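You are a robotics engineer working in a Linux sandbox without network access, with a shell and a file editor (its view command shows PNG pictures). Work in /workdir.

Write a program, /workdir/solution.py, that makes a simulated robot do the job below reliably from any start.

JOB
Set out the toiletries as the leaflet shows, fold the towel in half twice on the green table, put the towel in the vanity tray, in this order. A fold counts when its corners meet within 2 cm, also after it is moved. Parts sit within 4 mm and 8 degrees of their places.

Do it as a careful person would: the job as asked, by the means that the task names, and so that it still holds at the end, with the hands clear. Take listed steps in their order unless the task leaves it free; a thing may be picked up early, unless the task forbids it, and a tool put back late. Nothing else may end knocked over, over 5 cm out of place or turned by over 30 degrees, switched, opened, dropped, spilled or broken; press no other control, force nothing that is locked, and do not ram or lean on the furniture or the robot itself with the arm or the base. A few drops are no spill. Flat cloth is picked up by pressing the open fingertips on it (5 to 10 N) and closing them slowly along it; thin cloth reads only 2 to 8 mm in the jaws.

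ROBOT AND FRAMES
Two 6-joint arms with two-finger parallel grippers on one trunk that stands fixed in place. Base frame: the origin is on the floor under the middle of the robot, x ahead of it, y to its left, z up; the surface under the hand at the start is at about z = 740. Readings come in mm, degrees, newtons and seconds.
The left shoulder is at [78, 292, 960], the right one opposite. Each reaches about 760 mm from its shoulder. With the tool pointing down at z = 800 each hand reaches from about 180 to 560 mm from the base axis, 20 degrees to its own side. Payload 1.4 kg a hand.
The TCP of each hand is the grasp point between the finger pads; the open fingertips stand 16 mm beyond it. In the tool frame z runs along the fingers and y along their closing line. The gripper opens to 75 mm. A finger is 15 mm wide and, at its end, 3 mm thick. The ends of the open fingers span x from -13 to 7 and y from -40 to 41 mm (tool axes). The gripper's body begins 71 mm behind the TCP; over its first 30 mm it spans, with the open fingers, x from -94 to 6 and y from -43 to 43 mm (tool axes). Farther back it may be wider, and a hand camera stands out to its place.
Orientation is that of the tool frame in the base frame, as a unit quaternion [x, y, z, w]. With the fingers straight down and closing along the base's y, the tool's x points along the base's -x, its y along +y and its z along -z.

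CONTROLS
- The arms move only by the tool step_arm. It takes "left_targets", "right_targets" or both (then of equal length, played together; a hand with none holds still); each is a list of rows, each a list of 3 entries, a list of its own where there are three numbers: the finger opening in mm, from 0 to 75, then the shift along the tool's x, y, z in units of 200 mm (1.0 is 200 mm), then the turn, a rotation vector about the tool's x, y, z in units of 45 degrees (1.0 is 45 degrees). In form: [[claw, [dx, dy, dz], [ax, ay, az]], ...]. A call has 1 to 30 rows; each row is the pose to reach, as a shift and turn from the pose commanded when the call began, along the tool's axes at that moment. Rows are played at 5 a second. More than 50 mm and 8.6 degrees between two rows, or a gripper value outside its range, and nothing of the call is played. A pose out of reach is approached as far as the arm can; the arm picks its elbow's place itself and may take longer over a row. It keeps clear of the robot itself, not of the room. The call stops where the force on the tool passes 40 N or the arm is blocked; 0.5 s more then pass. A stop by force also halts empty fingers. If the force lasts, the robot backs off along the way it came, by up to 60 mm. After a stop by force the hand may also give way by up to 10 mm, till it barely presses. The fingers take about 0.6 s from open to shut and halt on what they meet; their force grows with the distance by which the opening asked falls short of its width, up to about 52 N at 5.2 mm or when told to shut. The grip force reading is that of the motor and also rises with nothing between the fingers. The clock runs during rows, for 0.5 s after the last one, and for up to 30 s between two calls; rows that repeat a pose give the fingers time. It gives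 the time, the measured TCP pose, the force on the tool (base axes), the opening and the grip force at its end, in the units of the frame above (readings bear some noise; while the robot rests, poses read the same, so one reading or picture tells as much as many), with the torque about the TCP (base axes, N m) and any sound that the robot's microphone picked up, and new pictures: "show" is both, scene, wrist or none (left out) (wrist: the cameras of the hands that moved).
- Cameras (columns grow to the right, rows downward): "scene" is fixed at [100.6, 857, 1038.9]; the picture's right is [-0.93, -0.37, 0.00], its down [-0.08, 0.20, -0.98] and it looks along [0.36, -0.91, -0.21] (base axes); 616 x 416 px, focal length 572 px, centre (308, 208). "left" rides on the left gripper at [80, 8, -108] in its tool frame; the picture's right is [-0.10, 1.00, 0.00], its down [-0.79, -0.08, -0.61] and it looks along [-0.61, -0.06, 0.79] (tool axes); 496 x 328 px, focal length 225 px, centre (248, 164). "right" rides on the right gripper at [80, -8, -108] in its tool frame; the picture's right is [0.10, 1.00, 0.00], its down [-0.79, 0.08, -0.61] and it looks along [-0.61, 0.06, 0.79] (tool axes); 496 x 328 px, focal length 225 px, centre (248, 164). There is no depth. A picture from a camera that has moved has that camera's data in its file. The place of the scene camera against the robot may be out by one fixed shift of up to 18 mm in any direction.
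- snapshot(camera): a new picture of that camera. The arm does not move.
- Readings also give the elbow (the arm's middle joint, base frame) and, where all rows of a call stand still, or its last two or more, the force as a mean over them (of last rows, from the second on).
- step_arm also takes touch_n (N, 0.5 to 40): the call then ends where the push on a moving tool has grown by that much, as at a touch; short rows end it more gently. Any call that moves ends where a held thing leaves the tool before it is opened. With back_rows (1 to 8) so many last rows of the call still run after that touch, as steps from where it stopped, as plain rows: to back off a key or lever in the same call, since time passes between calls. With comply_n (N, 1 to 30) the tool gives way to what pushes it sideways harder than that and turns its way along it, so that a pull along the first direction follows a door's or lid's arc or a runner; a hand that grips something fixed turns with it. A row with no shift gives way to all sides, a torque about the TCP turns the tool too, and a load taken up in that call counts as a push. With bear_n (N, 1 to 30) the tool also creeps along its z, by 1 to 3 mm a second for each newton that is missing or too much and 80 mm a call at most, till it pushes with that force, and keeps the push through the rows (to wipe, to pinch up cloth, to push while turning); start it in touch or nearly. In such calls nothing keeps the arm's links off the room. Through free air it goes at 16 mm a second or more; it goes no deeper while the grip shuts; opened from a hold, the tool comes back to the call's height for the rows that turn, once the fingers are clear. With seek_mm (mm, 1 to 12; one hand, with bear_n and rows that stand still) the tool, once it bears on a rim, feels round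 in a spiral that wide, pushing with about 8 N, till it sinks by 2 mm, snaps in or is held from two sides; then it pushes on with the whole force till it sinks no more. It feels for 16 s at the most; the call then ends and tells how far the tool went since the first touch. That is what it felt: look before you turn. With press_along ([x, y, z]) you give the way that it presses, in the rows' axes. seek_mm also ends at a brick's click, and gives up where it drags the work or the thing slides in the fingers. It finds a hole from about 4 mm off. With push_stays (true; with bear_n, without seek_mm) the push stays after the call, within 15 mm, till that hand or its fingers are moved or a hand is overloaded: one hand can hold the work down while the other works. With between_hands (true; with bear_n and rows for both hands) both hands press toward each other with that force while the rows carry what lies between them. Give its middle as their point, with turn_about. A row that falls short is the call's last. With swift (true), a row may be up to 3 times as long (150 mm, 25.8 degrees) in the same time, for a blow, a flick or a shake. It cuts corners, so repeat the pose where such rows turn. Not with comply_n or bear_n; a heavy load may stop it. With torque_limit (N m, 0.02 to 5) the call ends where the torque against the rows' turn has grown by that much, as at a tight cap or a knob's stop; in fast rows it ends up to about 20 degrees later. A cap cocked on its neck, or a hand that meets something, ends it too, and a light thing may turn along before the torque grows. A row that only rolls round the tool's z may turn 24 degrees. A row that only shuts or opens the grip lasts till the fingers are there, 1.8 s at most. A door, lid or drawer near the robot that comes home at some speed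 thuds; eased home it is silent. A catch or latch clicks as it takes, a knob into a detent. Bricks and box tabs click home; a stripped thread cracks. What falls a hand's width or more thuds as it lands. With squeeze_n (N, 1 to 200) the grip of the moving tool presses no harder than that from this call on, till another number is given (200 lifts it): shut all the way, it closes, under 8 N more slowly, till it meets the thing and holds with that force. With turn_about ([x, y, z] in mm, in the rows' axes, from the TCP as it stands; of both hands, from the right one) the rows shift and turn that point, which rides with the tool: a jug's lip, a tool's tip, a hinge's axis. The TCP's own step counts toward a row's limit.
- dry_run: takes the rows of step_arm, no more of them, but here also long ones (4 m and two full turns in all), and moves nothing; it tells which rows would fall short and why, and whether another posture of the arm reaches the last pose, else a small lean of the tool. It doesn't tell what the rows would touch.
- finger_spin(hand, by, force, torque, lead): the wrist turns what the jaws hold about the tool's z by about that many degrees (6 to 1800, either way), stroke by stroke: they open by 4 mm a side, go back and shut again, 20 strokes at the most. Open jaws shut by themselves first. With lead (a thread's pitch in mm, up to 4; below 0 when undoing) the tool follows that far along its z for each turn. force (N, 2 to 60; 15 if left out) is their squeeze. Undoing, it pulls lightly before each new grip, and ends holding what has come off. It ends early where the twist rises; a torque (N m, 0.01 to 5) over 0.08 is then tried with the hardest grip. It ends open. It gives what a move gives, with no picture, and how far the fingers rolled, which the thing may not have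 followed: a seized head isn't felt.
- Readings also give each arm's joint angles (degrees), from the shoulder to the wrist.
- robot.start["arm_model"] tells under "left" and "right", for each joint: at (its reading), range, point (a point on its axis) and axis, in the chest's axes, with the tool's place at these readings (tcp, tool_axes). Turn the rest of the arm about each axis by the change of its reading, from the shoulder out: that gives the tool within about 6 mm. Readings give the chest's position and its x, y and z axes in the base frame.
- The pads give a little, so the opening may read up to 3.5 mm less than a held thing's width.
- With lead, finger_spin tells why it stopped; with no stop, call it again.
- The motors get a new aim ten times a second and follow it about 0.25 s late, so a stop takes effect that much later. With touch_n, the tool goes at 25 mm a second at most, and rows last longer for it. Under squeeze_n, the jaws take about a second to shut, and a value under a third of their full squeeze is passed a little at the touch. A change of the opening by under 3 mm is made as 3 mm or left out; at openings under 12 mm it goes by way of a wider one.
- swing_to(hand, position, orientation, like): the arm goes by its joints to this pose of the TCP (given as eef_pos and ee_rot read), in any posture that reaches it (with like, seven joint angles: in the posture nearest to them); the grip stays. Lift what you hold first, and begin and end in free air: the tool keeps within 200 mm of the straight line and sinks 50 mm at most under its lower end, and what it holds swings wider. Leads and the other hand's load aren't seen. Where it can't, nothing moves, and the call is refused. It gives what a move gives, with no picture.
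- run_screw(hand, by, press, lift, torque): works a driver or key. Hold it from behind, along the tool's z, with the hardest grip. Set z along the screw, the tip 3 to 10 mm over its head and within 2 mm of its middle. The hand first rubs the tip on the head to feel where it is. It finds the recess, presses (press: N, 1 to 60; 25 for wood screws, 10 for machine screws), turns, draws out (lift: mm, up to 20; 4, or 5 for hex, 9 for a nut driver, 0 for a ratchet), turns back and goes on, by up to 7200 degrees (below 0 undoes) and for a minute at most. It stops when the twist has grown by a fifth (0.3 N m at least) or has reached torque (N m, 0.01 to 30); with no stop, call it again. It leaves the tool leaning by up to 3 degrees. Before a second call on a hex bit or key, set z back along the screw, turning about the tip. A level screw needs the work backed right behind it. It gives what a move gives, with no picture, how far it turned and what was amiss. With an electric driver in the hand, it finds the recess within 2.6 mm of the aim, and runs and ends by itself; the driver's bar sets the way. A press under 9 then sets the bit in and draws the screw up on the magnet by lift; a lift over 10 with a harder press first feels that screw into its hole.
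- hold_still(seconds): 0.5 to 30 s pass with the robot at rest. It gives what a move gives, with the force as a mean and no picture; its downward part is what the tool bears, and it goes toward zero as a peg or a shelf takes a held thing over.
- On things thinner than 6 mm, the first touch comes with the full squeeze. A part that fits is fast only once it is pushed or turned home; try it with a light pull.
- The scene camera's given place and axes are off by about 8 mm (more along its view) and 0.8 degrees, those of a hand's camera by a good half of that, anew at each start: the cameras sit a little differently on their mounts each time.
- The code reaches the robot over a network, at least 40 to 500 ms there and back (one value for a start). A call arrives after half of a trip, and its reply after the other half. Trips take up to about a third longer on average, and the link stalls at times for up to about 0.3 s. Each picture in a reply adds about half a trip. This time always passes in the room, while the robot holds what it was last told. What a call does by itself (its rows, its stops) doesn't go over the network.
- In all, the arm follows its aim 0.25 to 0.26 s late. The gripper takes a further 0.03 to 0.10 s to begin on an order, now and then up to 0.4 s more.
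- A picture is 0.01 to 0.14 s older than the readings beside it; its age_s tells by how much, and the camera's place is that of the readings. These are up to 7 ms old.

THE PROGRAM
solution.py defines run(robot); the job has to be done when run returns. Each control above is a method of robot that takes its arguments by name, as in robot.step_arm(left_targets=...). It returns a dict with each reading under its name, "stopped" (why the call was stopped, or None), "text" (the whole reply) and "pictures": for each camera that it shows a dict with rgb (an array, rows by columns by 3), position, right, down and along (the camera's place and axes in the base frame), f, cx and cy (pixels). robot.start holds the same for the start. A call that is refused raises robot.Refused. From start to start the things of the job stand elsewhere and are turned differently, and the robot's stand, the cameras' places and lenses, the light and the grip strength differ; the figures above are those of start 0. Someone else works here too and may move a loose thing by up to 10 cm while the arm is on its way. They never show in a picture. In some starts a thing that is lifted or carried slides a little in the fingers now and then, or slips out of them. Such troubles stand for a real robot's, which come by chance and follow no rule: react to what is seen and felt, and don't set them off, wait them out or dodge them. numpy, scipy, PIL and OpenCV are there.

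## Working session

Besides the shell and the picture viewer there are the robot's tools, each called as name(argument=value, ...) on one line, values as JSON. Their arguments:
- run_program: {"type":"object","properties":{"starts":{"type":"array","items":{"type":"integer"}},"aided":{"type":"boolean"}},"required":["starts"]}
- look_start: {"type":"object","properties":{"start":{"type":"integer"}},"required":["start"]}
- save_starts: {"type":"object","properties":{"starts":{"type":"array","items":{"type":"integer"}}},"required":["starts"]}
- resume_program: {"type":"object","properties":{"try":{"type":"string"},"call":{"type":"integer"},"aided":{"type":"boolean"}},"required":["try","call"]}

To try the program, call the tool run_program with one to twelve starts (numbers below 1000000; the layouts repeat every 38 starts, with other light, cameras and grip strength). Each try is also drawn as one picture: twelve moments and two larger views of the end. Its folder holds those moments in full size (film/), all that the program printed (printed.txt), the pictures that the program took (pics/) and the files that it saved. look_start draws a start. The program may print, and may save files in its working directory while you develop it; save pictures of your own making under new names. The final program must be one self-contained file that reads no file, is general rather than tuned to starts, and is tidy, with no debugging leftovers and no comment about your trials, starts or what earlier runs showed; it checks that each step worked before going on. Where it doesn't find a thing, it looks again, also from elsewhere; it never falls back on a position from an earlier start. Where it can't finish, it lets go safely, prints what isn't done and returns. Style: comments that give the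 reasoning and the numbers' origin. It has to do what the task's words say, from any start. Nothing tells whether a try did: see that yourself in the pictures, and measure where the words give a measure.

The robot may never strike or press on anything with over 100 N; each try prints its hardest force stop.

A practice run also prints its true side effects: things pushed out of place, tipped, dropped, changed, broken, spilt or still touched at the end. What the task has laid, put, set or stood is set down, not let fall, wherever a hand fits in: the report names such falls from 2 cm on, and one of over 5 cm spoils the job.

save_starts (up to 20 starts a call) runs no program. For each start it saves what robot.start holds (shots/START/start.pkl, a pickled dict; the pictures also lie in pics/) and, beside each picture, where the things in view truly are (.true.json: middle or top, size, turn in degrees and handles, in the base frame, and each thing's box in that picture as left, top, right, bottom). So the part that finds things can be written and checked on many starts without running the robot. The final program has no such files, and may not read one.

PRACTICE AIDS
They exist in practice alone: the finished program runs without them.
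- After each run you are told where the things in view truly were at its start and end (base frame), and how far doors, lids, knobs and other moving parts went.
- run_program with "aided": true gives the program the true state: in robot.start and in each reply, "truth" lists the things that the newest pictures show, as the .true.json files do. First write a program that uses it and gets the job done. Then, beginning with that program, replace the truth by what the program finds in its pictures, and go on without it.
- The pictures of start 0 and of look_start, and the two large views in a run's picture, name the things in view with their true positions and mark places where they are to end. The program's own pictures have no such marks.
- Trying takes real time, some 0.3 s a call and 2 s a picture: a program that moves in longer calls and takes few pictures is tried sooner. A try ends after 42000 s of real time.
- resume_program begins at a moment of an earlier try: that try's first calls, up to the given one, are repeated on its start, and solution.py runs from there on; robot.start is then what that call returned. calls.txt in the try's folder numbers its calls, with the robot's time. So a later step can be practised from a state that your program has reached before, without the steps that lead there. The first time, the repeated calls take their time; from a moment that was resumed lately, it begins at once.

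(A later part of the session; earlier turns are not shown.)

```bash
cd /workdir && python3 - <<'E'
from PIL import Image, ImageDraw
import glob
fs=sorted(glob.glob('runs/086_start1234/pics/*.png'))[-20:]
W=Image.new('RGB',(5*372,4*246))
for i,f in enumerate(fs):
    im=Image.open(f).convert('RGB').resize((372,246))
    ImageDraw.Draw(im).text((4,4),f.split('/')[-1],fill=(255,255,0))
    W.paste(im,((i%5)*372,(i//5)*246))
W.save('/tmp/m1234.png')
E
sed -n 1,400p src/60_towel.py
```

```text
# ---------------------------------------------------------------- the towel

# The towel's outline as the hand cameras measure it: flat, folded once, and twice with its bulging crease.
SIZE, STRIP, PACKET = np.array([[395.0, 277.0], [400.0, 143.5], [203.0, 142.0]])
CLOTH, PRESSED = 5.5, 3.5  # a layer's thickness, loose and under a fingertip
ONE_LAYER = 5.2  # the fingers read less than this on an edge or a loop of one layer, and about 8 on two
PINCH = np.array([2.0, 0.0, TIP])  # where the shut fingertips meet the table (tool axes)
HEM = 22.0  # an edge is held this far from its corners: a finger's width and some room for error
HANG = 265.0  # the towel's width, less what is between the fingers

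# Ways to pinch the cloth: how far inside the edge the inner finger comes down, the opening, and how many layers lie
# under the inner and the outer finger. With less depth an edge slides out; with more, a loop is drawn in beside it.
Grip = namedtuple("Grip", "depth jaws inner outer")
SHEET, DOUBLE, CREASE = Grip(21, 43, 1, 0), Grip(28, 48, 2, 0), Grip(35, 58, 4, 0)
UPPER_EDGE, LOOP = Grip(21, 43, 2, 2), Grip(66, 36, 2, 2)


class Undone(Failure):
    """A fold is not good, so the towel has to be opened again."""


def from_plinth(points):
    return norm(np.maximum(points - PLINTH, 0)[..., :2])


def strain(arm, points, nearest, farthest):
    """A cost for working outside these distances from the shoulder, or close to the robot's plinth."""
    radius = norm((points - arm.base)[..., :2])
    return (np.maximum(nearest - radius, 0) ** 2 / 100 + np.maximum(radius - farthest, 0) ** 2 / 400
            + np.maximum(75 - from_plinth(points), 0) ** 2 / 8)


class Outline:
    """The towel as seen from above: what no picture shows to be bare table."""

    def __init__(self, room, views, around, in_tray=False):
        self.views = views  #dbg
        self.chart = Chart(around[:2] - 420, around[:2] + 420, 2.0)
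        cells = at(self.chart.cells, TRAY_TOP if in_tray else TABLE_Z + CLOTH)
        seen = sum(view.sample(view.free, cells) > 0.9 for view in views)
        bare = sum(view.sample(view.table(4) | (in_tray & view.wood()), cells) > 0.5 for view in views)
        ground = room.chart.read(room.table if in_tray else room.bare, cells) > 3
        ground &= (room.tray.to_own(cells)[..., 1] > BAY_MIDDLE[1] - BAY_HALF[1] - 10) & (seen > 0)
        rest = ground & (bare <= 0.3 * seen)
        self.mask = largest(ndimage.binary_opening(rest, np.ones((13, 13))))
        self.mask = ndimage.binary_dilation(self.mask, iterations=30, mask=ndimage.binary_opening(rest, iterations=1))
        self.mask = ndimage.binary_fill_holes(self.mask)
        if not self.mask.any():
            raise Failure("the towel is not in sight")
        self.points = cells[self.mask]
        self.middle = self.points.mean(0)
        # The pictures disagree by some millimetres. That shrinks the outline, but not their mean vote.
        self.votes = (1 - bare / np.maximum(seen, 1)) * ndimage.binary_dilation(self.mask, iterations=8, mask=ground)
        self.cover = len(self.points) * self.chart.step ** 2 / SIZE.prod()
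        ring = max(cv2.findContours(self.mask.astype(np.uint8), cv2.RETR_EXTERNAL, cv2.CHAIN_APPROX_NONE)[0], key=len)
        ring = ndimage.gaussian_filter1d(cells[ring[:, 0, 1], ring[:, 0, 0]], 1.2, axis=0, mode="wrap")
        way = np.r_[0, np.cumsum(norm(np.diff(ring, axis=0)))]
        # The rim runs anticlockwise in steps of 4 mm.
        self.rim = rim = between(ring, np.interp(np.arange(0, way[-1], 4), way, np.arange(len(way))))
        self.normals = np.cross(unit(np.roll(rim, -2, 0) - np.roll(rim, 2, 0)), UP)
        self.bends = wrap(bearing(np.roll(rim, -9, 0) - np.roll(rim, -2, 0))
                          - bearing(np.roll(rim, 2, 0) - np.roll(rim, 9, 0)))

    def frame(self, size):
        """The rectangle of this size that holds the outline and shares most edge with it: corners, anticlockwise
        and starting with a long side."""
        shifts, best = np.arange(-120, 121, 2.0), []
        for yaw in np.arange(0, 180, 1.5):
            axes = turn(yaw * UP)[:, :2]
            own = ((self.rim - self.middle) @ axes)[..., None] - shifts
            out = np.abs(own) - size[:, None] / 2
            facing = np.sign(own) * (self.normals @ axes)[..., None] > 0.96
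            score = (facing / (1 + (out / 6) ** 2) - np.clip(out - 6, 0, 20) / 10).sum(0) - 0.1 * np.abs(shifts)
            best.append((score.max(1).sum(), yaw, *shifts[score.argmax(1)]))
        _, yaw, *shift = max(best)
        return self.middle + (shift + size / 2 * [[-1, -1], [1, -1], [1, 1], [-1, 1]]) @ turn(yaw * UP)[:, :2].T

    def plain_part(self, ends):
        """The ends of that part of a frame's side which the rim follows, short of anything turned in at a corner."""
        way = unit(ends[0] - ends[1])
        along = (self.rim - ends[1])[norm(np.cross(self.rim - ends[1], way)) < 12] @ way
        along = np.array([along.max(initial=SIZE[0] / 2), along.min(initial=SIZE[0] / 2)])
        return ends[1] + np.outer(along + np.clip(along - [SIZE[0], 0], -15, 15), way)

    def girth(self, point, way):
        """The mean width of a band of 60 mm that crosses the towel at a point with this bearing."""
        band = np.abs((self.chart.cells - point[:2]) @ heading(way + 90)[:2]) < 30
        return self.votes[band].sum() * self.chart.step ** 2 / 60


def best_match(view, probes, signs):
    """The index of that set of points which best shows cloth (sign 1) and what it lies on (-1) where it should."""
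    cloth = cv2.GaussianBlur(view.free * np.where(view.table(4) | view.wood(), -1.0, 1.0), (0, 0), 1.0)
    scores = view.sample(cloth, probes) @ signs
    best = np.unravel_index(scores.argmax(), scores.shape)
    view.score = scores[best] / len(signs), view.sample(view.free, probes[best]).mean()  #dbg
    if scores[best] < 0.55 * max(view.sample(view.free, probes[best]).sum(), 0.6 * len(signs)):
        note("  no match", np.array(view.score))  #dbg
        raise Failure("the towel's edge is not where it should be")
    return best


def sharpen_corner(view, corner, inward):
    """Where a square corner of cloth on the bare table lies, from a guess of it and of its diagonal's bearing."""
    leg = grid(np.arange(8, 60, 6), [-5, -3, -1, 1, 3, 5]).reshape(-1, 2)
    probes, signs = at(np.r_[leg, leg[:, ::-1]], 0.0), np.tile(np.sign(leg[:, 1]), 2)
    for step, count in ((2.5, 20), (0.6, 5)):
        places = at(corner[:2] + grid(*[step * np.arange(-count, count + 1)] * 2).reshape(-1, 2), TABLE_Z + CLOTH / 2)
        yaws = inward + step * np.arange(-6, 7, 2)
        i, j = best_match(view, places[:, None, None] + probes @ turn(np.outer(45 - yaws, UP)), signs)
        corner, inward = places[i], yaws[j]
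    note("  corner", view.arm.name, corner, inward, np.array(view.score))  #dbg
    return corner


def missing_tip(view, corner, inward):
    """How much of a corner's diagonal is tucked under. Any corner looks blunt by up to 6 mm."""
    missing = view.sample(view.table(4), corner + np.outer(np.arange(0.5, 25), heading(inward))).sum()
    return missing * (missing > 8)


def sharpen_edge(view, point, inward):
    """Where an edge of cloth on the bare table lies, from a guess of a point of it and the bearing across it."""
    probes = at(grid([-7, -5, -3, -1, 1, 3, 5, 7], np.arange(-24, 25, 6)).reshape(-1, 2), CLOTH)
    places = point + np.outer(np.arange(-35, 35, 0.5), heading(inward))
    return places[best_match(view, places[:, None] + probes @ turn(-inward * UP), np.sign(probes[:, 0]))]


def top_inset(view, corner, inward, layers):
    """The way from this corner of the outline to the top layer's corner. Seen from outside, each layer's edge
    is a step from dark to bright; the innermost step along either side is the top layer's."""
    depths = np.arange(-4.0, 50)
    leg = at(grid(np.arange(24, 52, 3), depths), 0.0)
    points = at(corner + np.array([leg, leg[..., [1, 0, 2]]]) @ turn((45 - inward) * UP), TABLE_Z + layers * CLOTH + 2)
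    light = view.sample(np.log(cv2.GaussianBlur(view.light, (0, 0), 0.8) + 10), points)
    fine, coarse = (ndimage.gaussian_filter(light, (0, 0.5, blur), (0, 0, 1)) for blur in (1, 5))
    sharp = (fine - coarse > 0.04) & (ndimage.minimum_filter1d(view.sample(view.free, points), 11) > 0.9)
    return at(np.median((sharp * depths).max(2), 1)[::-1], 0.0) @ turn((45 - inward) * UP)


def line(left, right, depth=0.0):
    """The middle of a line that far inside an edge with these ends, and the bearing across it."""
    inward = bearing(left - right) - 90
    return at((left + right) / 2, TABLE_Z) + depth * heading(inward), inward


def over(point, inward, *steps):
    """Stations for a hold, from steps (forth, up, tilt) that count from a point."""
    return [(point + forth * heading(inward) + up * UP, inward, *tilt) for forth, up, *tilt in steps]


class Hold:
    """One or both hands on an edge of the towel. They are led by a point on the line that they grip and by the
    bearing `inward`, across the edge, in which the cloth lay from it at first."""

    def __init__(self, room, grip, places, *stations):
        """`places` tells how far to the left of the point each arm grips."""
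        self.room, self.body, self.grip, self.places, self.hung = room, room.body, grip, places, False
        self.tilt = np.degrees(np.arcsin((grip.inner - grip.outer) * PRESSED / grip.jaws))  # both fingertips then bear
        self.sags, self.pitches, self.turns = dict.fromkeys(places, 0.0), {}, {}
        self.choose_turns(*stations)

    def choose_turns(self, *stations):
        """Of the two ways in which a hand can be turned, take the one that suits all stations (point, inward)."""
        for arm in self.places:
            aims = np.array([inward - bearing(self.spot(arm, point, inward) - arm.base) for point, inward in stations])
            self.turns[arm] = min((90, -90), key=lambda side: np.abs(wrap(aims + side)).max())

    def spot(self, arm, point, inward):
        return point + self.places[arm] * heading(inward + 90) + self.sags[arm] * UP

    def pose(self, arm, point, inward, tilt=0.0, gap=0.0):
        """The hand's place, axes and pitch along the edge. A tilt of the fingers toward `inward` only bends the
        cloth, while any other turn twists it. Open fingers keep exactly to the tilt."""
        leans = [0] if gap else np.arange(-80, 81, 8)
        off, pitch, lean = grid([-16, -8, 0, 8, 16], np.arange(-20, 61, 5), leans).reshape(-1, 3).T
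        R = turn(np.outer(-self.tilt - tilt - lean, heading(inward + 90))) @ tool(inward + self.turns[arm] + off, pitch)
        p = self.spot(arm, point, inward) - R @ PINCH
        twist = 1.5 * np.abs(pitch - self.pitches[arm]) if self.pitches else 0.7 * np.abs(pitch)
        cost = 2 * np.abs(off) + 0.6 * np.abs(lean) + twist
        if gap:  # an open hand starts farther out, with its inner finger on the spot
            cost[~arm.solve(p - gap / 2 * heading(inward), R, margin=5.0)[1]] = np.inf
        for elbow in (58, 42, 0) if point[2] < TABLE_Z + 70 else (0,):  # a nearly straight arm is hard to steer
            best = self.room.best_pose(arm, p, R, cost, gap, ["arms"], 5.0, elbow)
            if best is not None:
                self.info = (off[best], pitch[best], lean[best])  #dbg
                return p[best], R[best], pitch[best]
        raise Failure("a part of the towel is out of reach")

    def reaches(self, stations):
        try:
            return all(self.pose(arm, *station) for station in stations for arm in self.places)
        except Failure:
            return False

    def hover(self, point, inward):
        """Open the hands over their places and look."""
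        for arm in self.places:
            p, R, _ = self.pose(arm, point, inward, gap=self.grip.jaws)
            self.room.travel(arm, p - self.grip.jaws / 2 * heading(inward) + 75 * UP, R)
            self.body.grip(arm, self.grip.jaws, squeeze_n=200)
        return [self.body.look(arm) for arm in self.places]

    def pinch(self, point, inward):
        """The inner finger holds the cloth down while the outer one sweeps the edge up against it."""
        jaws, height = self.grip.jaws, self.grip.inner * PRESSED
        across = heading(inward) * np.cos(np.radians(self.tilt)) + UP * np.sin(np.radians(self.tilt))
        poses = {arm: self.pose(arm, point + height * UP, inward, gap=jaws) for arm in self.places}
        opened = {arm: (p - jaws / 2 * across, R) for arm, (p, R, _) in poses.items()}
        # A first touch tells the true height: 5 mm of error would be 4 N of pressure.
        self.body.move_all({arm: [(p + 35 * UP, R), (p - np.clip(3.5 * arm.give(), 4, 8) * UP, R)]
                            for arm, (p, R) in opened.items()}, speed=45)
        felt = {arm: (arm.pose()[0] - p)[2] for arm, (p, _) in opened.items()}
        self.body.move_all({arm: [(p + (felt[arm] + z) * UP, R) for z in (14, 2)]
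                            for arm, (p, R) in opened.items()}, speed=60)
        gaps = np.r_[jaws, np.linspace(jaws, 0, 18), 0, 0]
        for _ in range(4):
            try:  # without a push from the side, the soft arm would let the inner finger slide by 8 mm first
                self.body.track({arm: (arm.solve(p + felt[arm] * UP - gaps[:, None] / 2 * across, R, arm.q)[0], gaps)
                                 for arm, (p, R, _) in poses.items()}, press=5.5, way=0.35 * across - UP)
                break
            except Slipped:  # the cloth gives way between the pads as it rises: go on from there
                opening = max(arm.opening for arm in poses)
                gaps = np.r_[opening, opening, gaps[gaps < opening], 0]
        for arm, (p, _, pitch) in poses.items():  # an arm that reaches far is truly lower than it reads
            self.sags[arm], self.pitches[arm] = arm.pose()[0][2] - p[2] + height, pitch
            note("  pinch", arm.name, (arm.pose()[0] - p) @ turn(inward * UP), "gap", arm.opening, arm.force, "pitch", pitch, "felt", felt[arm])  #dbg
        self.check()

    def check(self):
        if min(arm.opening for arm in self.places) < 1.2:
            raise Slipped("the towel is not in the fingers")

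    def lead(self, stations, speed=100.0):
        """Go through (point, inward) or (point, inward, tilt)."""
        self.body.move_all({arm: [self.pose(arm, *station)[:2] for station in stations] for arm in self.places}, speed)
        for arm in self.places: note("  led", arm.name, (arm.pose()[0] - self.pose(arm, *stations[-1])[0]) @ turn(stations[-1][1] * UP), np.array(self.info), "gap", arm.opening)  #dbg
        self.check()

    def let_go(self, outward, share=1.0):
        """Open toward the side on which the edge is to fall (by a share of that where room is short), and rise."""
        poses, way, self.places = {arm: arm.pose() for arm in self.places}, share * heading(outward), {}
        self.body.move_all({arm: [(p + 4 * UP + 12 * way, R, 24), (p + 22 * UP + 25 * way, R, 24 + 20 * share)]
                            for arm, (p, R) in poses.items()}, speed=25)
        self.body.move_all({arm: [(p + 85 * UP + 25 * way, R)] for arm, (p, R) in poses.items()})


class Towel:
    """Spreads the towel, folds it and brings it into the tray. It lies to the left of the tray, so the left arm does
    what takes one hand."""

    def __init__(self, room):
        self.room, self.body, self.arm = room, room.body, room.body.left
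        hidden = (room.bare > 10) & (room.seen > 1) & (room.green <= 0.2 * room.seen)
        self.middle = at(room.chart.cells.reshape(-1, 2)[room.chart.depth(hidden).argmax()], TABLE_Z)
        self.creased, self.hold, self.site = False, None, None
        self.spurned = []  # places where a side could not be taken
        self.tucks = 0.0, 0.0  # how much was tucked under at the two corners that are held
        self.slack = 8.5  # how much shorter than the lower layer the first fold lays the upper one
        self.lowest_corner = None  # the left one of the lower layer, as seen before it was covered
        self.axis = None  # once it is folded twice, the bearing from the second crease to the open end

    def put_away(self):
        """Take the steps in turn. Each begins with a look at what the one before has left."""
        steps = [self.first_fold, self.second_fold, self.check_packet, self.stow]
        done = tries = refolds = 0
        while done < len(steps):
            try:
                steps[done]()
                done, tries = done + 1, 0
            except Failure as failure:
                note("FAILED", done, failure)  #dbg
                self.set_down()
                tries += 1
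                if isinstance(failure, Undone) or (tries > 3 and done in (1, 2)):
                    done, tries, refolds = 0, 0, refolds + 1
                if refolds > 7 or tries > 9:
                    raise

    def survey(self, distance=430, in_tray=False):
        """Take pictures until each part of the towel's surroundings shows in two of them."""
        arm = self.room.nearer_arm(self.middle) if in_tray else self.arm
        self.room.make_way(arm)
        if arm.gap:
            self.body.grip(arm, 0)
        views = [self.room.look_at(arm, self.middle, distance) or self.body.look(arm)]
        while True:
            outline = Outline(self.room, views, self.middle, in_tray)
            spots = (outline.rim + 25 * outline.normals)[::8]
            lack = np.maximum(2 - sum(view.sample(view.free, spots) > 0.9 for view in views), 0)
            if len(views) > 5 or (lack.max() < 2 and lack.mean() < 0.2):
                break
            views.append(self.room.look_over(views[0], spots, lack ** 2))
        if self.room.tray_astray(views):
            self.room.look_at_tray()
            self.room.make_way(arm)
            outline = Outline(self.room, views, self.middle, in_tray)
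        self.middle = outline.middle
        shot(self.room, outline)  #dbg
        return outline

    def draw_back(self):
        """Draw the heap away from the toiletries, in case it covers one."""
        start = at(self.survey().middle, TABLE_Z + 3)
        ends = start + 130 * heading(self.room.tray.yaw + np.array([90, 65, 115, 40]))
        self.slide(np.linspace(start, ends[self.within_reach(ends).argmax()], 3))

    def choose_site(self):
        """Where both hands fold best: the middle of the folded towel's open edge, and the bearing across it."""
        tray = self.room.tray
        x, y, yaw = grid(np.arange(-235, 40, 10), np.arange(300, 640, 10), np.arange(-50, 31, 5)).reshape(-1, 3).T
        places = tray.to_room(at(np.c_[x, y], TABLE_Z))
        strip = at(np.array([[0, 1], [0, -1], [1, -1], [1, 1]]) * SIZE[::-1] / 2, 0.0)
        corners = places[:, None] + strip @ turn(np.outer(-yaw, UP))
        spine = np.linspace(corners[:, 1:3].mean(1), corners[:, ::3].mean(1), 5)  # the way of the second fold
        cost = (20 * self.off_table(corners, np.array([55, 55, 25, 25, 55, 55, 55, 25]))
                + strain(self.body.left, corners, 280, 450).sum(1) + strain(self.body.left, spine, 290, 900).sum(0)
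                + strain(self.body.right, corners[:, 1:3], 280, np.array([440, 520])).sum(1))
        for i in np.argsort(cost)[:300:3]:
            site = places[i], yaw[i]
            hold = Hold(self.room, SHEET, self.span(SIZE[0], 15), site)
            if hold.reaches(over(*site, (-10, 11), (0, HANG + 45), (170, 115))):
                note("site", *site, tray.to_own(site[0]), cost[i], cost.min())  #dbg
                return site
        raise Failure("there is no room on the table to fold the towel")

    def off_table(self, corners, margin):
        marks = np.concatenate([corners, (corners + np.roll(corners, 1, -2)) / 2], -2)
        return (np.maximum(margin - self.room.chart.read(self.room.bare, marks), 0) ** 2 / 80).sum(-1)

    def askew(self, corners):
        """For the two long sides of rectangles: how far they are turned from facing the robot."""
        return np.abs(wrap(bearing(corners[..., ::2, :] - corners[..., 1::2, :]) - 90 - self.site[1]))

    def awkwardness(self, corners):
        """For the two long sides of rectangles: how hard it is for both hands to take them by their ends."""
        left, right = corners[..., ::2, :], corners[..., 1::2, :]
        cost = strain(self.body.left, left, 250, 470) + strain(self.body.right, right, 250, 530)
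        cost += sum(np.maximum(50 - norm((left + right) / 2 - place), 0) for place in self.spurned)
        return cost + self.askew(corners) ** 2 / 200

    def misplacement(self, corners, care, shunned):
        """How badly rectangles lie: off the bare table or, as far as that is of concern yet, so that no long side
        but a shunned one is handy. Then turning counts most, since a half turn leads through worse places."""
        cost = 6 * (np.sqrt(9 + self.awkwardness(corners)) - 3)
        cost += 4 * shunned.any() * np.maximum(self.askew(corners) - 20, 0)
        return self.off_table(corners, 30) / 2 + care * np.where(shunned, np.inf, cost).min(-1)

    def best_stroke(self, outline, corners, tired, care, shunned):
        """The straight stroke (worth, from, to) that promises to open most of what the outline lacks of its frame,
        and to leave the towel well placed. It tries other directions than the tired ones."""
        ways, middle = heading(np.arange(0, 360, 15.0)), outline.middle
        lack = np.maximum((corners @ ways.T).max(0) - (outline.rim @ ways.T).max(0) - 6, 0)
        ends = (outline.rim @ ways.T).argmax(0)
        sharp = ndimage.maximum_filter1d(outline.bends, 5, mode="wrap")[ends] > 75
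        inner = outline.points[outline.chart.depth(outline.mask)[outline.mask] > 20]
        inner = inner[self.within_reach(inner)]
        ahead, aside = (inner - middle) @ ways.T, (inner - middle) @ np.cross(ways, UP).T
        which = np.tile(np.repeat(np.arange(len(ways)), 5), 2)
        start = inner[np.repeat(np.r_[ahead.argmax(0), (ahead - np.abs(aside)).argmax(0)], 5)]
        way = heading(bearing(start - middle) + np.tile([-50, -25, 0, 25, 50], 2 * len(ways)))
        pushed = np.maximum((outline.rim @ way.T).max(0) - (start * way).sum(1) - 50, 0)
        centre, turned, unrolled, risk = np.tile(middle, (len(start), 1)), np.zeros(len(start)), 0.0, 0.0
        best = (-np.inf, None, None)
        for length in np.arange(20, 341, 20.0):
            # A sheet dragged at one point turns as a body would whose radius of gyration is 130 mm.
            lever = start + (length - 10) * way - centre
            spin = np.cross(lever, 20 * way) / (130 ** 2 + norm(lever)[:, None] ** 2)
            shift = 20 * way - np.cross(spin, lever)
            centre, turned = centre + shift, turned + np.degrees(spin[:, 2])
            # What is tucked under at the trailing side sticks to the table and unrolls at half the speed.
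            outward = heading(bearing(ways) + turned[:, None])
            moves = shift[:, None] + np.cross(spin[:, None], 180 * outward)
            back = -(moves * outward).sum(2)
            unrolled = unrolled + back / 2 * (back > 0.8 * norm(moves))
            gain = np.minimum(lack, np.maximum(unrolled - 15, 0)).sum(1) / 4
            gain += np.minimum(lack[which], length / 2) * np.where(sharp[which], 1.0, 0.2) * (pushed < 20)
            gain *= np.prod([1 - 0.7 * np.maximum(way @ old, 0) ** 8 for old in tired] or [1], 0)
            after = centre[:, None] + (np.r_[corners, outline.rim[::6]] - middle) @ turn(-turned[:, None] * UP)
            # A part that gets over the table's edge pulls the rest after it, and the forecast worsens with the length.
            risk = risk + np.maximum(20 + 0.15 * length - self.room.chart.read(self.room.table, after[:, 4:]).min(1), 0)
            harm = max(care, 1) ** 2 * (risk + 0.2 * pushed) + 0.02 * length
            worth = gain - harm - self.misplacement(after[:, :4], care, shunned)
            worth[~self.within_reach(start + length * way)] = -np.inf
            i = worth.argmax()
            if worth[i] > best[0]:
                best = worth[i], start[i], start[i] + length * way[i]
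                why = gain[i], self.misplacement(corners, care, shunned), self.misplacement(after[:, :4], care, shunned)[i], risk[i], pushed[i], turned[i], length  #dbg
        note("stroke", np.array(why), "lack", lack.max())  #dbg
        return best[0] + self.misplacement(corners, care, shunned), best[1], best[2]

    def within_reach(self, points):
        radius = norm((points - self.arm.base)[..., :2])
        return (radius > 210) & (radius < 630) & (self.room.chart.read(self.room.bare, points) > 30)

    def near_side(self, corners):
        """The left and right end of a rectangle's handier long side."""
        return corners.reshape(2, 2, 3)[self.awkwardness(corners).argmin()]

    def spread(self):
```

```bash
cd /workdir && sed -n 400,762p src/60_towel.py; cat src/70_run.py
```

```text
    def spread(self):
        """Stroke the towel until it lies flat with a long side in reach, and return that side's ends. Where strokes
        lead nowhere, lift it and lay it down anew. Tucks at the far side do no harm: they fall out when it hangs."""
        tired, widest, plucks = [], 0.0, 0
        for count in range(40):
            outline = self.survey()
            corners = outline.frame(SIZE)
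            for a, b in zip(corners, np.roll(corners, 1, 0)): mark(a, (255, 255, 255), to=b)  #dbg
            sides = corners.reshape(2, 2, 3)
            plain = np.array([outline.plain_part(ends) for ends in sides])
            # Two hands need 220 mm between them.
            usable = (norm(plain[:, 0] - plain[:, 1]) > 220 + 2 * HEM) & (outline.cover > 0.65)
            if outline.cover > widest + 0.03:
                tired, widest = [], outline.cover
            stalled = len(tired) > 2 and usable.any()
            shunned = stalled & ~usable
            side = np.where(shunned, np.inf, self.awkwardness(corners)).argmin()
            flat = norm(sides[side][:, None] - outline.rim).min(1).max() < 12 and outline.cover > 0.93
            note("misses", norm(sides[:, :, None] - outline.rim).min(2), "plain", norm(plain[:, 0] - plain[:, 1]), side, "tired", len(tired))  #dbg
            care = 2.0 if stalled else 1.0 if flat else 0.5 ** len(tired)
            worth, start, end = self.best_stroke(outline, corners, tired[-3:], care, shunned)
            if flat and worth < care * (5 + count) and self.can_take(sides[side]):
                note("SPREAD", sides[side])  #dbg
                return sides[side]
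            try:
                if stalled and not flat and self.can_shake(plain[side]):
                    widest = 0.0
                    self.shake_out(plain[side])
                elif len(tired) > (14 if stalled else 5) or (self.creased and outline.cover < 0.6):
                    widest, plucks, self.creased = 0.0, plucks + 1, False
                    self.pluck(outline, plucks - 1)
                else:
                    mark(start, (0, 255, 255), "%.0f" % worth, to=end)  #dbg
                    tired, self.middle = tired + [unit(end - start)], corners.mean(0) + 0.7 * (end - start)
                    self.slide(at(np.linspace(start, end, 3), TABLE_Z + 3))
            except Failure as failure:  #dbg
                note("spread:", failure); self.set_down()  #dbg
            except Failure:
                self.set_down()
        raise Undone("the towel could not be spread out")

    def slide(self, points, turned=0.0, gap=26.0):
        """Lay the fingertips lightly on the cloth and take it along through these points, turning it so far."""
        arm, pitch, turns = self.arm, np.arange(0, 76, 4), np.linspace(-turned / 2, turned / 2, len(points))
        for off in (0, 15, -15, 30, -30, 50, -50):
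            poses = []
            for point, yaw in zip(points, bearing(points.mean(0) - arm.base) + off + turns):
                R = tool(yaw, pitch)
                best = self.room.best_pose(arm, point - R @ PINCH, R, pitch, gap, margin=6.0, elbow=36)
                poses += [] if best is None else [(point - R[best] @ PINCH, R[best])]
            if len(poses) == len(points):
                break
        else:
            raise Failure("a part of the towel is out of reach")
        p, R = poses[0]
        self.room.travel(arm, p + 90 * UP, R)
        self.body.move(arm, (p + 60 * UP, R, gap), (p, R), speed=90)
        self.body.move(arm, *poses[1:], speed=90, press=2.0)
        note("  slid", arm.pose()[0] - poses[-1][0], arm.force)  #dbg
        p, R = arm.pose()
        self.body.move(arm, (at(p, TABLE_Z + 120), R))

    def span(self, length, shift=0.0, tucks=(0.0, 0.0)):
        """The hands' places for a hold near both ends of an edge. A tucked tip is left free, so that it falls out."""
        left, right = length / 2 - HEM - np.array(tucks)
        return {self.body.left: shift + left, self.body.right: shift - right}

    def two_handed(self, ends, grip=None):
        return Hold(self.room, grip or SHEET, self.span(norm(ends[0] - ends[1])), line(*ends), self.site)

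    def can_take(self, ends):
        """Whether both hands get at the ends of an edge, with some room for error."""
        point, inward = line(*ends, SHEET.depth)
        stations = [(point + 8 * way, inward, 0.0, SHEET.jaws) for way in heading(inward + np.arange(0, 360, 90))]
        return self.room.chart.read(self.room.bare, ends).min() > 18 and self.two_handed(ends).reaches(stations)

    def can_shake(self, ends):
        return self.can_take(ends) and self.runway(self.two_handed(ends)) is not None

    def hang(self, point, inward, goal):
        """Lift the gripped edge until the towel hangs free, bring it over a goal and let it come to rest."""
        self.hold.lead(over(point, inward, (5, 40), (40, 150)))
        self.hold.hung = True
        start, turned = point + 40 * heading(inward), wrap(self.site[1] - inward)
        self.hold.lead([(at(start + part * (goal - start), TABLE_Z + HANG + 45), inward + part * turned)
                        for part in np.linspace(0, 1, 4)])
        self.body.call("hold_still", seconds=1.0)
        tw(self, "hanging", "scene")  #dbg

    def runway(self, hold):
        """The stations for laying the towel flat while drawing it toward the robot, or None if there is no room."""
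        site, ahead = self.site
        steps = np.array([(0, HANG + 18), (-60, HANG - 26), (10 - HANG, 45), (-25 - HANG, 14), (-70 - HANG, 36)])
        for aside, forth in grid([0, 50, 100], np.arange(290, 160, -20)).reshape(-1, 2):
            stations = over(site + aside * heading(ahead - 90), ahead, *(steps + [forth, 0]))
            if hold.reaches(stations):  # the last is where the fingers open to
                return stations[:-1]
        return None

    def lay_out(self, *taken):
        """Lay the towel down flat; if it has just been taken, hang it up first."""
        stations = self.runway(self.hold)
        if stations is None:
            raise Failure("there is no room to lay the towel down")
        if taken:
            self.hang(*taken, stations[0][0])
        self.middle = at((stations[0][0] + stations[-1][0]) / 2, TABLE_Z)
        self.hold.lead(stations, speed=70)
        tw(self, "laid out", "scene")  #dbg
        self.hold.let_go(self.site[1] + 180)

    def shake_out(self, ends):
        """Lift the towel by a part of its edge, so that whatever is tucked under falls out."""
        self.hold, taken = self.two_handed(ends), line(*ends, SHEET.depth)
        self.hold.hover(*taken)
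        self.hold.pinch(*taken)
        tw(self, "taken")  #dbg
        self.lay_out(*taken)

    def pluck(self, outline, number):
        """Lift the towel by its top layer at a corner of the outline, another one each time, so that it falls open."""
        peaks = np.flatnonzero(outline.bends == ndimage.maximum_filter1d(outline.bends, 31, mode="wrap"))
        points = at(outline.rim[peaks] - LOOP.depth * outline.normals[peaks], TABLE_Z)
        # Folding leaves the towel's own corners at the near left.
        cost = (strain(self.arm, points, 260, 480) + np.maximum(70 - outline.bends[peaks], 0)
                - 15 * outline.normals[peaks] @ heading(self.site[1] + 150))
        best = np.argsort(cost)[number % min(3, len(peaks))]
        inward = bearing(-outline.normals[peaks[best]])
        for deeper in (0, 14, -10, 28):
            taken = points[best] + deeper * heading(inward), inward
            self.set_down()
            self.hold = Hold(self.room, LOOP, {self.arm: 0.0}, taken)
            self.hold.hover(*taken)
            self.hold.pinch(*taken)
            if self.arm.opening < ONE_LAYER:
                break
        tw(self, "plucked", "left")  #dbg
        self.hold.places, side = {self.arm: 120.0}, self.hold.turns[self.arm]
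        self.hold.choose_turns(self.site)
        inward += side - self.hold.turns[self.arm]  # a loop is the same from both sides
        self.lay_out(taken[0] - 120 * heading(inward + 90), inward)

    def set_down(self):
        """After a mishap, put down what is still in the hands, and lift them."""
        hold = self.hold
        if hold and hold.places and hold.hung:
            with suppress(Failure):
                for arm in [arm for arm in hold.places if arm.opening < 1.2]:
                    del hold.places[arm]
                    self.room.park(arm)
                if hold.places:
                    self.lay_out()
        if hold and hold.places:
            for arm in [arm for arm in hold.places if arm.opening > 1.2 and arm.gap == 0]:
                p, R = arm.pose()
                with suppress(Failure):
                    self.body.move(arm, (at(p, min(p[2], self.room.tray.ground(p) + 40)), R), speed=60)
            with suppress(Failure):
                hold.let_go(0.0, 0.0)
        self.body.lift_hands()

    @staticmethod
    def aim(views, ends):
        """The ends of a long side, each as the hand that is over it sees it."""
        ends = [sharpen_corner(view, end, line(*ends)[1] + side) for view, end, side in zip(views, ends, (-45, 45))]
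        if abs(norm(ends[0] - ends[1]) - SIZE[0]) > 25:
            raise Failure("the towel's corners are not where they should be")
        return np.array(ends)

    def take_side(self, grip, ends, insets=0.0):
        """Pinch a long side near its corners, which lie so far inside these ends. Returns the line gripped."""
        self.hold = hold = self.two_handed(ends + insets, grip)
        views = hold.hover(*line(*ends, grip.depth))
        ends = self.aim(views, ends) + insets
        self.tucks = [missing_tip(view, end, line(*ends)[1] + side) for view, end, side in zip(views, ends, (-45, 45))]
        note("  tucks", np.array(self.tucks))  #dbg
        hold.places = self.span(norm(ends[0] - ends[1]), 0, self.tucks)
        tw(self, "hover")  #dbg
        hold.pinch(*line(*ends, grip.depth))
        tw(self, "pinched", "left", "right")  #dbg
        return line(*ends, grip.depth)

    def take_upper_edge(self):
        """Take a first fold that went askew by its upper layer again. Returns the line gripped, or None."""
        for _ in range(3):
            outline = self.survey()
            ends = self.near_side(outline.frame(STRIP))
            if not (0.4 < outline.cover < 0.6 and self.can_take(ends)):
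                break
            note("UPPER")  #dbg
            with suppress(Failure):
                seen = [self.inspect(end, line(*ends)[1] + side, 2) for end, side in zip(ends, (-45, 45))]
                ends, insets = map(np.array, zip(*seen))
                taken = self.take_side(UPPER_EDGE, ends, np.clip(insets, -20, 20))
                if max(arm.opening for arm in self.body.arms) < ONE_LAYER:
                    return taken
            if self.hold.places:
                self.hold.let_go(line(*ends)[1] + 180)
        return None

    def first_fold(self):
        """Hang the towel from both hands by a long side, lay its lower half down away from the robot, and bring
        the upper half back over it."""
        site, ahead = self.site = self.choose_site()
        taken = self.creased and self.take_upper_edge()
        if not taken:
            ends = self.spread()
            self.spurned.append(ends.mean(0))
            taken = self.take_side(SHEET, ends)
            self.spurned.pop()
        hold = self.hold
        taut = SIZE[0] + 6  # the soft arms give by about that much
        hold.places = self.span(taut, 0, self.tucks)
        # The lower edge hangs up to 50 mm off plumb. It is first trailed over the table, so that it cannot tuck under.
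        for back in range(90, 19, -10):
            run_up = over(site, ahead, (-back, HANG + 45), (-back, HANG + 18), (20 - back, HANG - 2 - back / 7))
            behind = run_up[0][0] + np.outer(np.linspace(-0.5, 0.5, 9), taut * heading(ahead + 90))
            if from_plinth(behind).min() > 50 and hold.reaches(run_up):
                break
        note("  run-up", back)  #dbg
        self.hang(*taken, run_up[0][0])
        self.middle = site + STRIP[1] / 2 * heading(ahead)
        hold.lead(run_up[1:] + over(site, ahead, (68, HANG - 30), (170, 115)), speed=70)
        hold.lead(over(site, ahead, (138, 105), (90, 96), (55, 72)), speed=70)
        ends = site + np.outer([0.5, -0.5], SIZE[0] * heading(ahead + 90))
        ends = self.aim([self.body.look(arm) for arm in hold.places], ends)
        # The second fold makes the inner layer some 21 mm too long (pi times the layers' spacing).
        # So lay it a little slack, and short of the end that will be turned over.
        hold.places, self.lowest_corner = self.span(SIZE[0] - self.slack, 7 + self.slack / 2, self.tucks), ends[0]
        tw(self, "coming back", "scene")  #dbg
        hold.lead(over(*line(*ends), (24, 35), (14, 2 * CLOTH)), speed=40)  # 14 mm of the edge are in the fingers
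        tw(self, "down")  #dbg
        hold.let_go(line(*ends)[1] + 180)
        tw(self, "FOLD1", "scene")  #dbg
        self.creased = True

    def inspect(self, corner, inward, layers):
        """Look closely at a corner from outside. Returns its place and the way on to the top layer's corner."""
        off, pitch = grid(np.arange(-40, 41, 10), np.arange(-10, 41, 5)).reshape(-1, 2).T
        R = tool(inward + off, pitch)
        p = corner - R @ (self.arm.mount()[0] + 200 * np.array([-0.29, 0.0, 0.96]))
        hidden = from_plinth(self.arm.camera(p, R)[0]) < 15
        best = self.room.best_pose(self.arm, p, R, 0.5 * np.abs(off) + np.abs(pitch - 25) + 1e3 * hidden, 0.0)
        if best is not None:
            self.room.travel(self.arm, p[best], R[best], (TABLE_Z + 90, CRUISE))
        view = (best is None and self.room.look_at(self.arm, corner, 250)) or self.body.look(self.arm)
        corner = sharpen_corner(view, corner, inward)
        note("  inset", layers, top_inset(view, corner, inward, layers), best is not None)  #dbg
        return at(corner, TABLE_Z), top_inset(view, corner, inward, layers)

    def check_corner(self, corner, inward, layers):
        """The place of a corner whose layers meet across the strip, and how far short the top one ends along it."""
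        corner, inset = self.inspect(corner, inward, layers)
        across, along, _ = np.abs(inset @ turn(self.site[1] * UP))
        if across > 16:
            raise Undone("the towel's corners do not meet")
        return corner, along

    def second_fold(self):
        """Turn the strip's right end over onto its left end, so that the new crease faces the tray."""
        outline, depth = self.survey(), DOUBLE.depth
        left, right = self.near_side(outline.frame(STRIP))
        inward = bearing(left - right)
        # A layer that overshoots the other by 13 mm makes the strip wider by half of that; a tuck makes it narrower.
        widths = [outline.girth(end + step * heading(inward), inward - 90) for end, step in ((left, -42), (right, 42))]
        note("  widths", np.array(widths))  #dbg
        tw(self, "strip")  #dbg
        if np.abs(np.array(widths) - STRIP[1]).max() > 6.5:
            raise Undone("the first fold is askew")
        # The upper layer should cover the left end and be 15 mm short of the right; such a step reads 4 mm too little.
        left, bare = self.check_corner(left, inward - 135, 2)
        right, short = self.check_corner(right, inward - 45, 2)
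        if bare > 9 or not 5.5 <= short <= 16.5:
            self.slack += np.clip(11 - short, -8, 8) / 2  # about half of the error is the arm's, and comes again
            raise Undone("the towel's corners do not meet")
        inward = bearing(left - right)
        # Where the grip is to come down, from the left end. An upper layer that stands out there hides the lowest
        # one's corners, and one that is very short at the right end is barely gripped and stays behind.
        overlap = np.clip((left - self.lowest_corner) @ heading(inward), -6, 8)
        inside = depth + 4.5 + 0.6 * overlap - 1.5 * max(short - 13, 0)
        note("  inside", overlap, short, inside)  #dbg
        # The grip is nearer to the loose corners than to the creased side, which is stiff and follows by itself.
        # They swing out by 2 mm as they fall.
        left, right = [left, right] + np.outer(STRIP[1] / 3 + np.array([2, 0]), heading(inward - 90))
        self.hold = hold = Hold(self.room, DOUBLE, {self.arm: 0.0}, (right, inward), (left, inward))
        right = sharpen_edge(hold.hover(right + depth * heading(inward), inward)[0], right, inward)
        hold.pinch(right + depth * heading(inward), inward)
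        tw(self, "pinched", "left")  #dbg
        radius = SIZE[0] / 2 - depth  # the arc stays lower than that, so that it does not pull at the half that lies
        arc = [(-7 - (radius - 7) * np.cos(a), 7 * a + 0.8 * radius * np.sin(a), -hold.tilt * min(a / 2, 1))
               for a in np.radians(np.arange(20, 161, 20))]
        hold.lead(over((left + right) / 2, inward, *arc), speed=70)
        left = sharpen_edge(self.body.look(self.arm), left, inward + 180)
        tw(self, "over")  #dbg
        hold.lead(over(left, inward, (-inside, 40, -hold.tilt), (-inside, 20, -hold.tilt)), speed=40)
        tw(self, "down", "left")  #dbg
        hold.let_go(inward)
        tw(self, "FOLD2", "scene")  #dbg
        self.middle, self.axis = left - SIZE[0] / 4 * heading(inward), inward

    def find_packet(self):
        """Find the twice folded towel. Returns its length and width, and its rim in the tray's frame."""
        outline = self.survey(330, in_tray=True)
        corners = outline.frame(PACKET)
        self.axis += wrap(bearing(corners[1] - corners[0]) - self.axis, 180)
        own = (outline.rim - outline.middle) @ turn(self.axis * UP)
        self.middle = at(outline.middle + turn(self.axis * UP) @ (own.min(0) + own.max(0)) / 2, TABLE_Z)
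        # Its sheen on the table can pass for cloth, so three bands are measured each way.
        size = np.median([[outline.girth(self.middle + part * width * heading(self.axis + way + 90), self.axis + way)
                           for part in (-0.3, 0, 0.3)] for way, width in zip((0, 90), PACKET[::-1])], 1)
        note("packet", self.room.tray.to_own(self.middle), self.axis, size)  #dbg
        return size, self.room.tray.to_own(outline.rim)

    def check_packet(self):
        size, _ = self.find_packet()
        if (size > PACKET + 13).any() or (size < PACKET - 24).any():  # a half that overshoots makes it larger
            raise Undone("the second fold is askew")
        # The corners must meet within 20 mm, and the reading is good to about 2.
        if self.check_corner(self.middle + turn(self.axis * UP) @ at(size / 2, 0.0), self.axis - 135, 4)[1] > 17.5:
            raise Undone("the towel's corners do not meet")
        self.room.look_at_tray()

    def stow(self):
        """Slide the packet up to the tray and draw it in over the rim by its crease. It is never hung up, since that
        shifts its layers."""
        size, rim = self.find_packet()
        room, tray = self.room, self.room.tray
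        arm, last = room.nearer_arm(tray.to_room(at(BAY_MIDDLE, 0.0))), tray.yaw + 90
        places = tray.to_room([[x, 295, TABLE_Z] for x in (-40, -55, -70, -85)])
        stage = places[np.maximum(norm((places - arm.base)[:, :2]), 650).argmin()]
        if rim[:, 1].min() > TRAY_HALF[1]:  # under two fingers set wide, it follows 92 % of the hand's turn
            room.make_way(self.arm)
            way = at(np.linspace(self.middle, stage, 3), TABLE_Z + 4 * PRESSED)
            self.slide(way, wrap(last - self.axis) / 0.92, 70.0)
            self.middle, self.axis = stage, last
            size, rim = self.find_packet()
            pk(self, "STAGED")  #dbg
        if rim[:, 1].max() > TRAY_HALF[1] + 10:
            room.make_way(arm)
            # The drag ends with the crease against the bay's far wall.
            inward, end = self.axis, tray.to_room([-38, -39, TRAY_FLOOR])
            crease = self.middle - size[0] / 2 * heading(inward)
            crease[2] = tray.ground(crease)
            self.hold = hold = Hold(room, CREASE, {arm: 0.0}, (crease, inward), (end, last))
            step = CREASE.depth * heading(inward)
            point = sharpen_edge(hold.hover(crease + step, inward)[0], crease, inward) + step
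            hold.pinch(point, inward)
            pk(self, "pinched", arm.name)  #dbg
            # The hand leans away from the toiletries as it comes down, and overshoots so that the open end drops in.
            approach = over(point, inward, (-8, 30), (-30, 50)) + over(end, last, (120, 60, -15), (60, 42, -25))
            landing = over(end, last, (-9, 26, -30), (0, 22, -30))
            hold.lead(approach[:4 if crease[2] == TABLE_Z else 1] + landing, speed=60)
            pk(self, "laid", "scene", arm.name)  #dbg
            hold.let_go(last + 180, 0.4)
            self.middle, self.axis = end + 70 * heading(last), last
            size, rim = self.find_packet()
        pk(self, "STOWED", "scene")  #dbg
        if (np.abs(rim[:, :2]) > TRAY_HALF + 10).any():
            raise Failure("the towel is not all in the tray")
        if (size > PACKET + 20).any():
            raise Failure("the towel's layers have shifted on the way into the tray")


# ---------------------------------------------------------------- the job

def run(robot):
    body, to_do = Body(robot), ["set out the toiletries", "fold the towel twice and put it in the tray"]
    keep(body=body)  #dbg
    try:
        tray, views = calibrate(body)
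        room = Room(body, tray, views)
        towel = Towel(room)
        keep(tray=tray, room=room, towel=towel)  #dbg
        toiletries = Toiletries(room, views, towel)
        toiletries.set_out()
        note("SETOUT")  #dbg
        del to_do[0]
        towel.put_away()
        to_do = ["make sure that the toiletries are still in their wells"]
        toiletries.set_out(toiletries.take_stock(toiletries.items))
        to_do = ["draw the hands back"]
        room.park(*body.arms)
        note("DONE")  #dbg
    except (Failure, robot.Refused, ValueError) as failure:  # the last comes from a fit with nothing to go on
        note(_tb.format_exc())  #dbg
        print("Stopped, since %s. Not done: %s." % (failure, "; ".join(to_do)))
        with suppress(Failure, robot.Refused):  # each step puts down what it holds when it fails
            for arm in body.arms:
                body.grip(arm, min(arm.opening + 20, OPEN))
            body.lift_hands()
```

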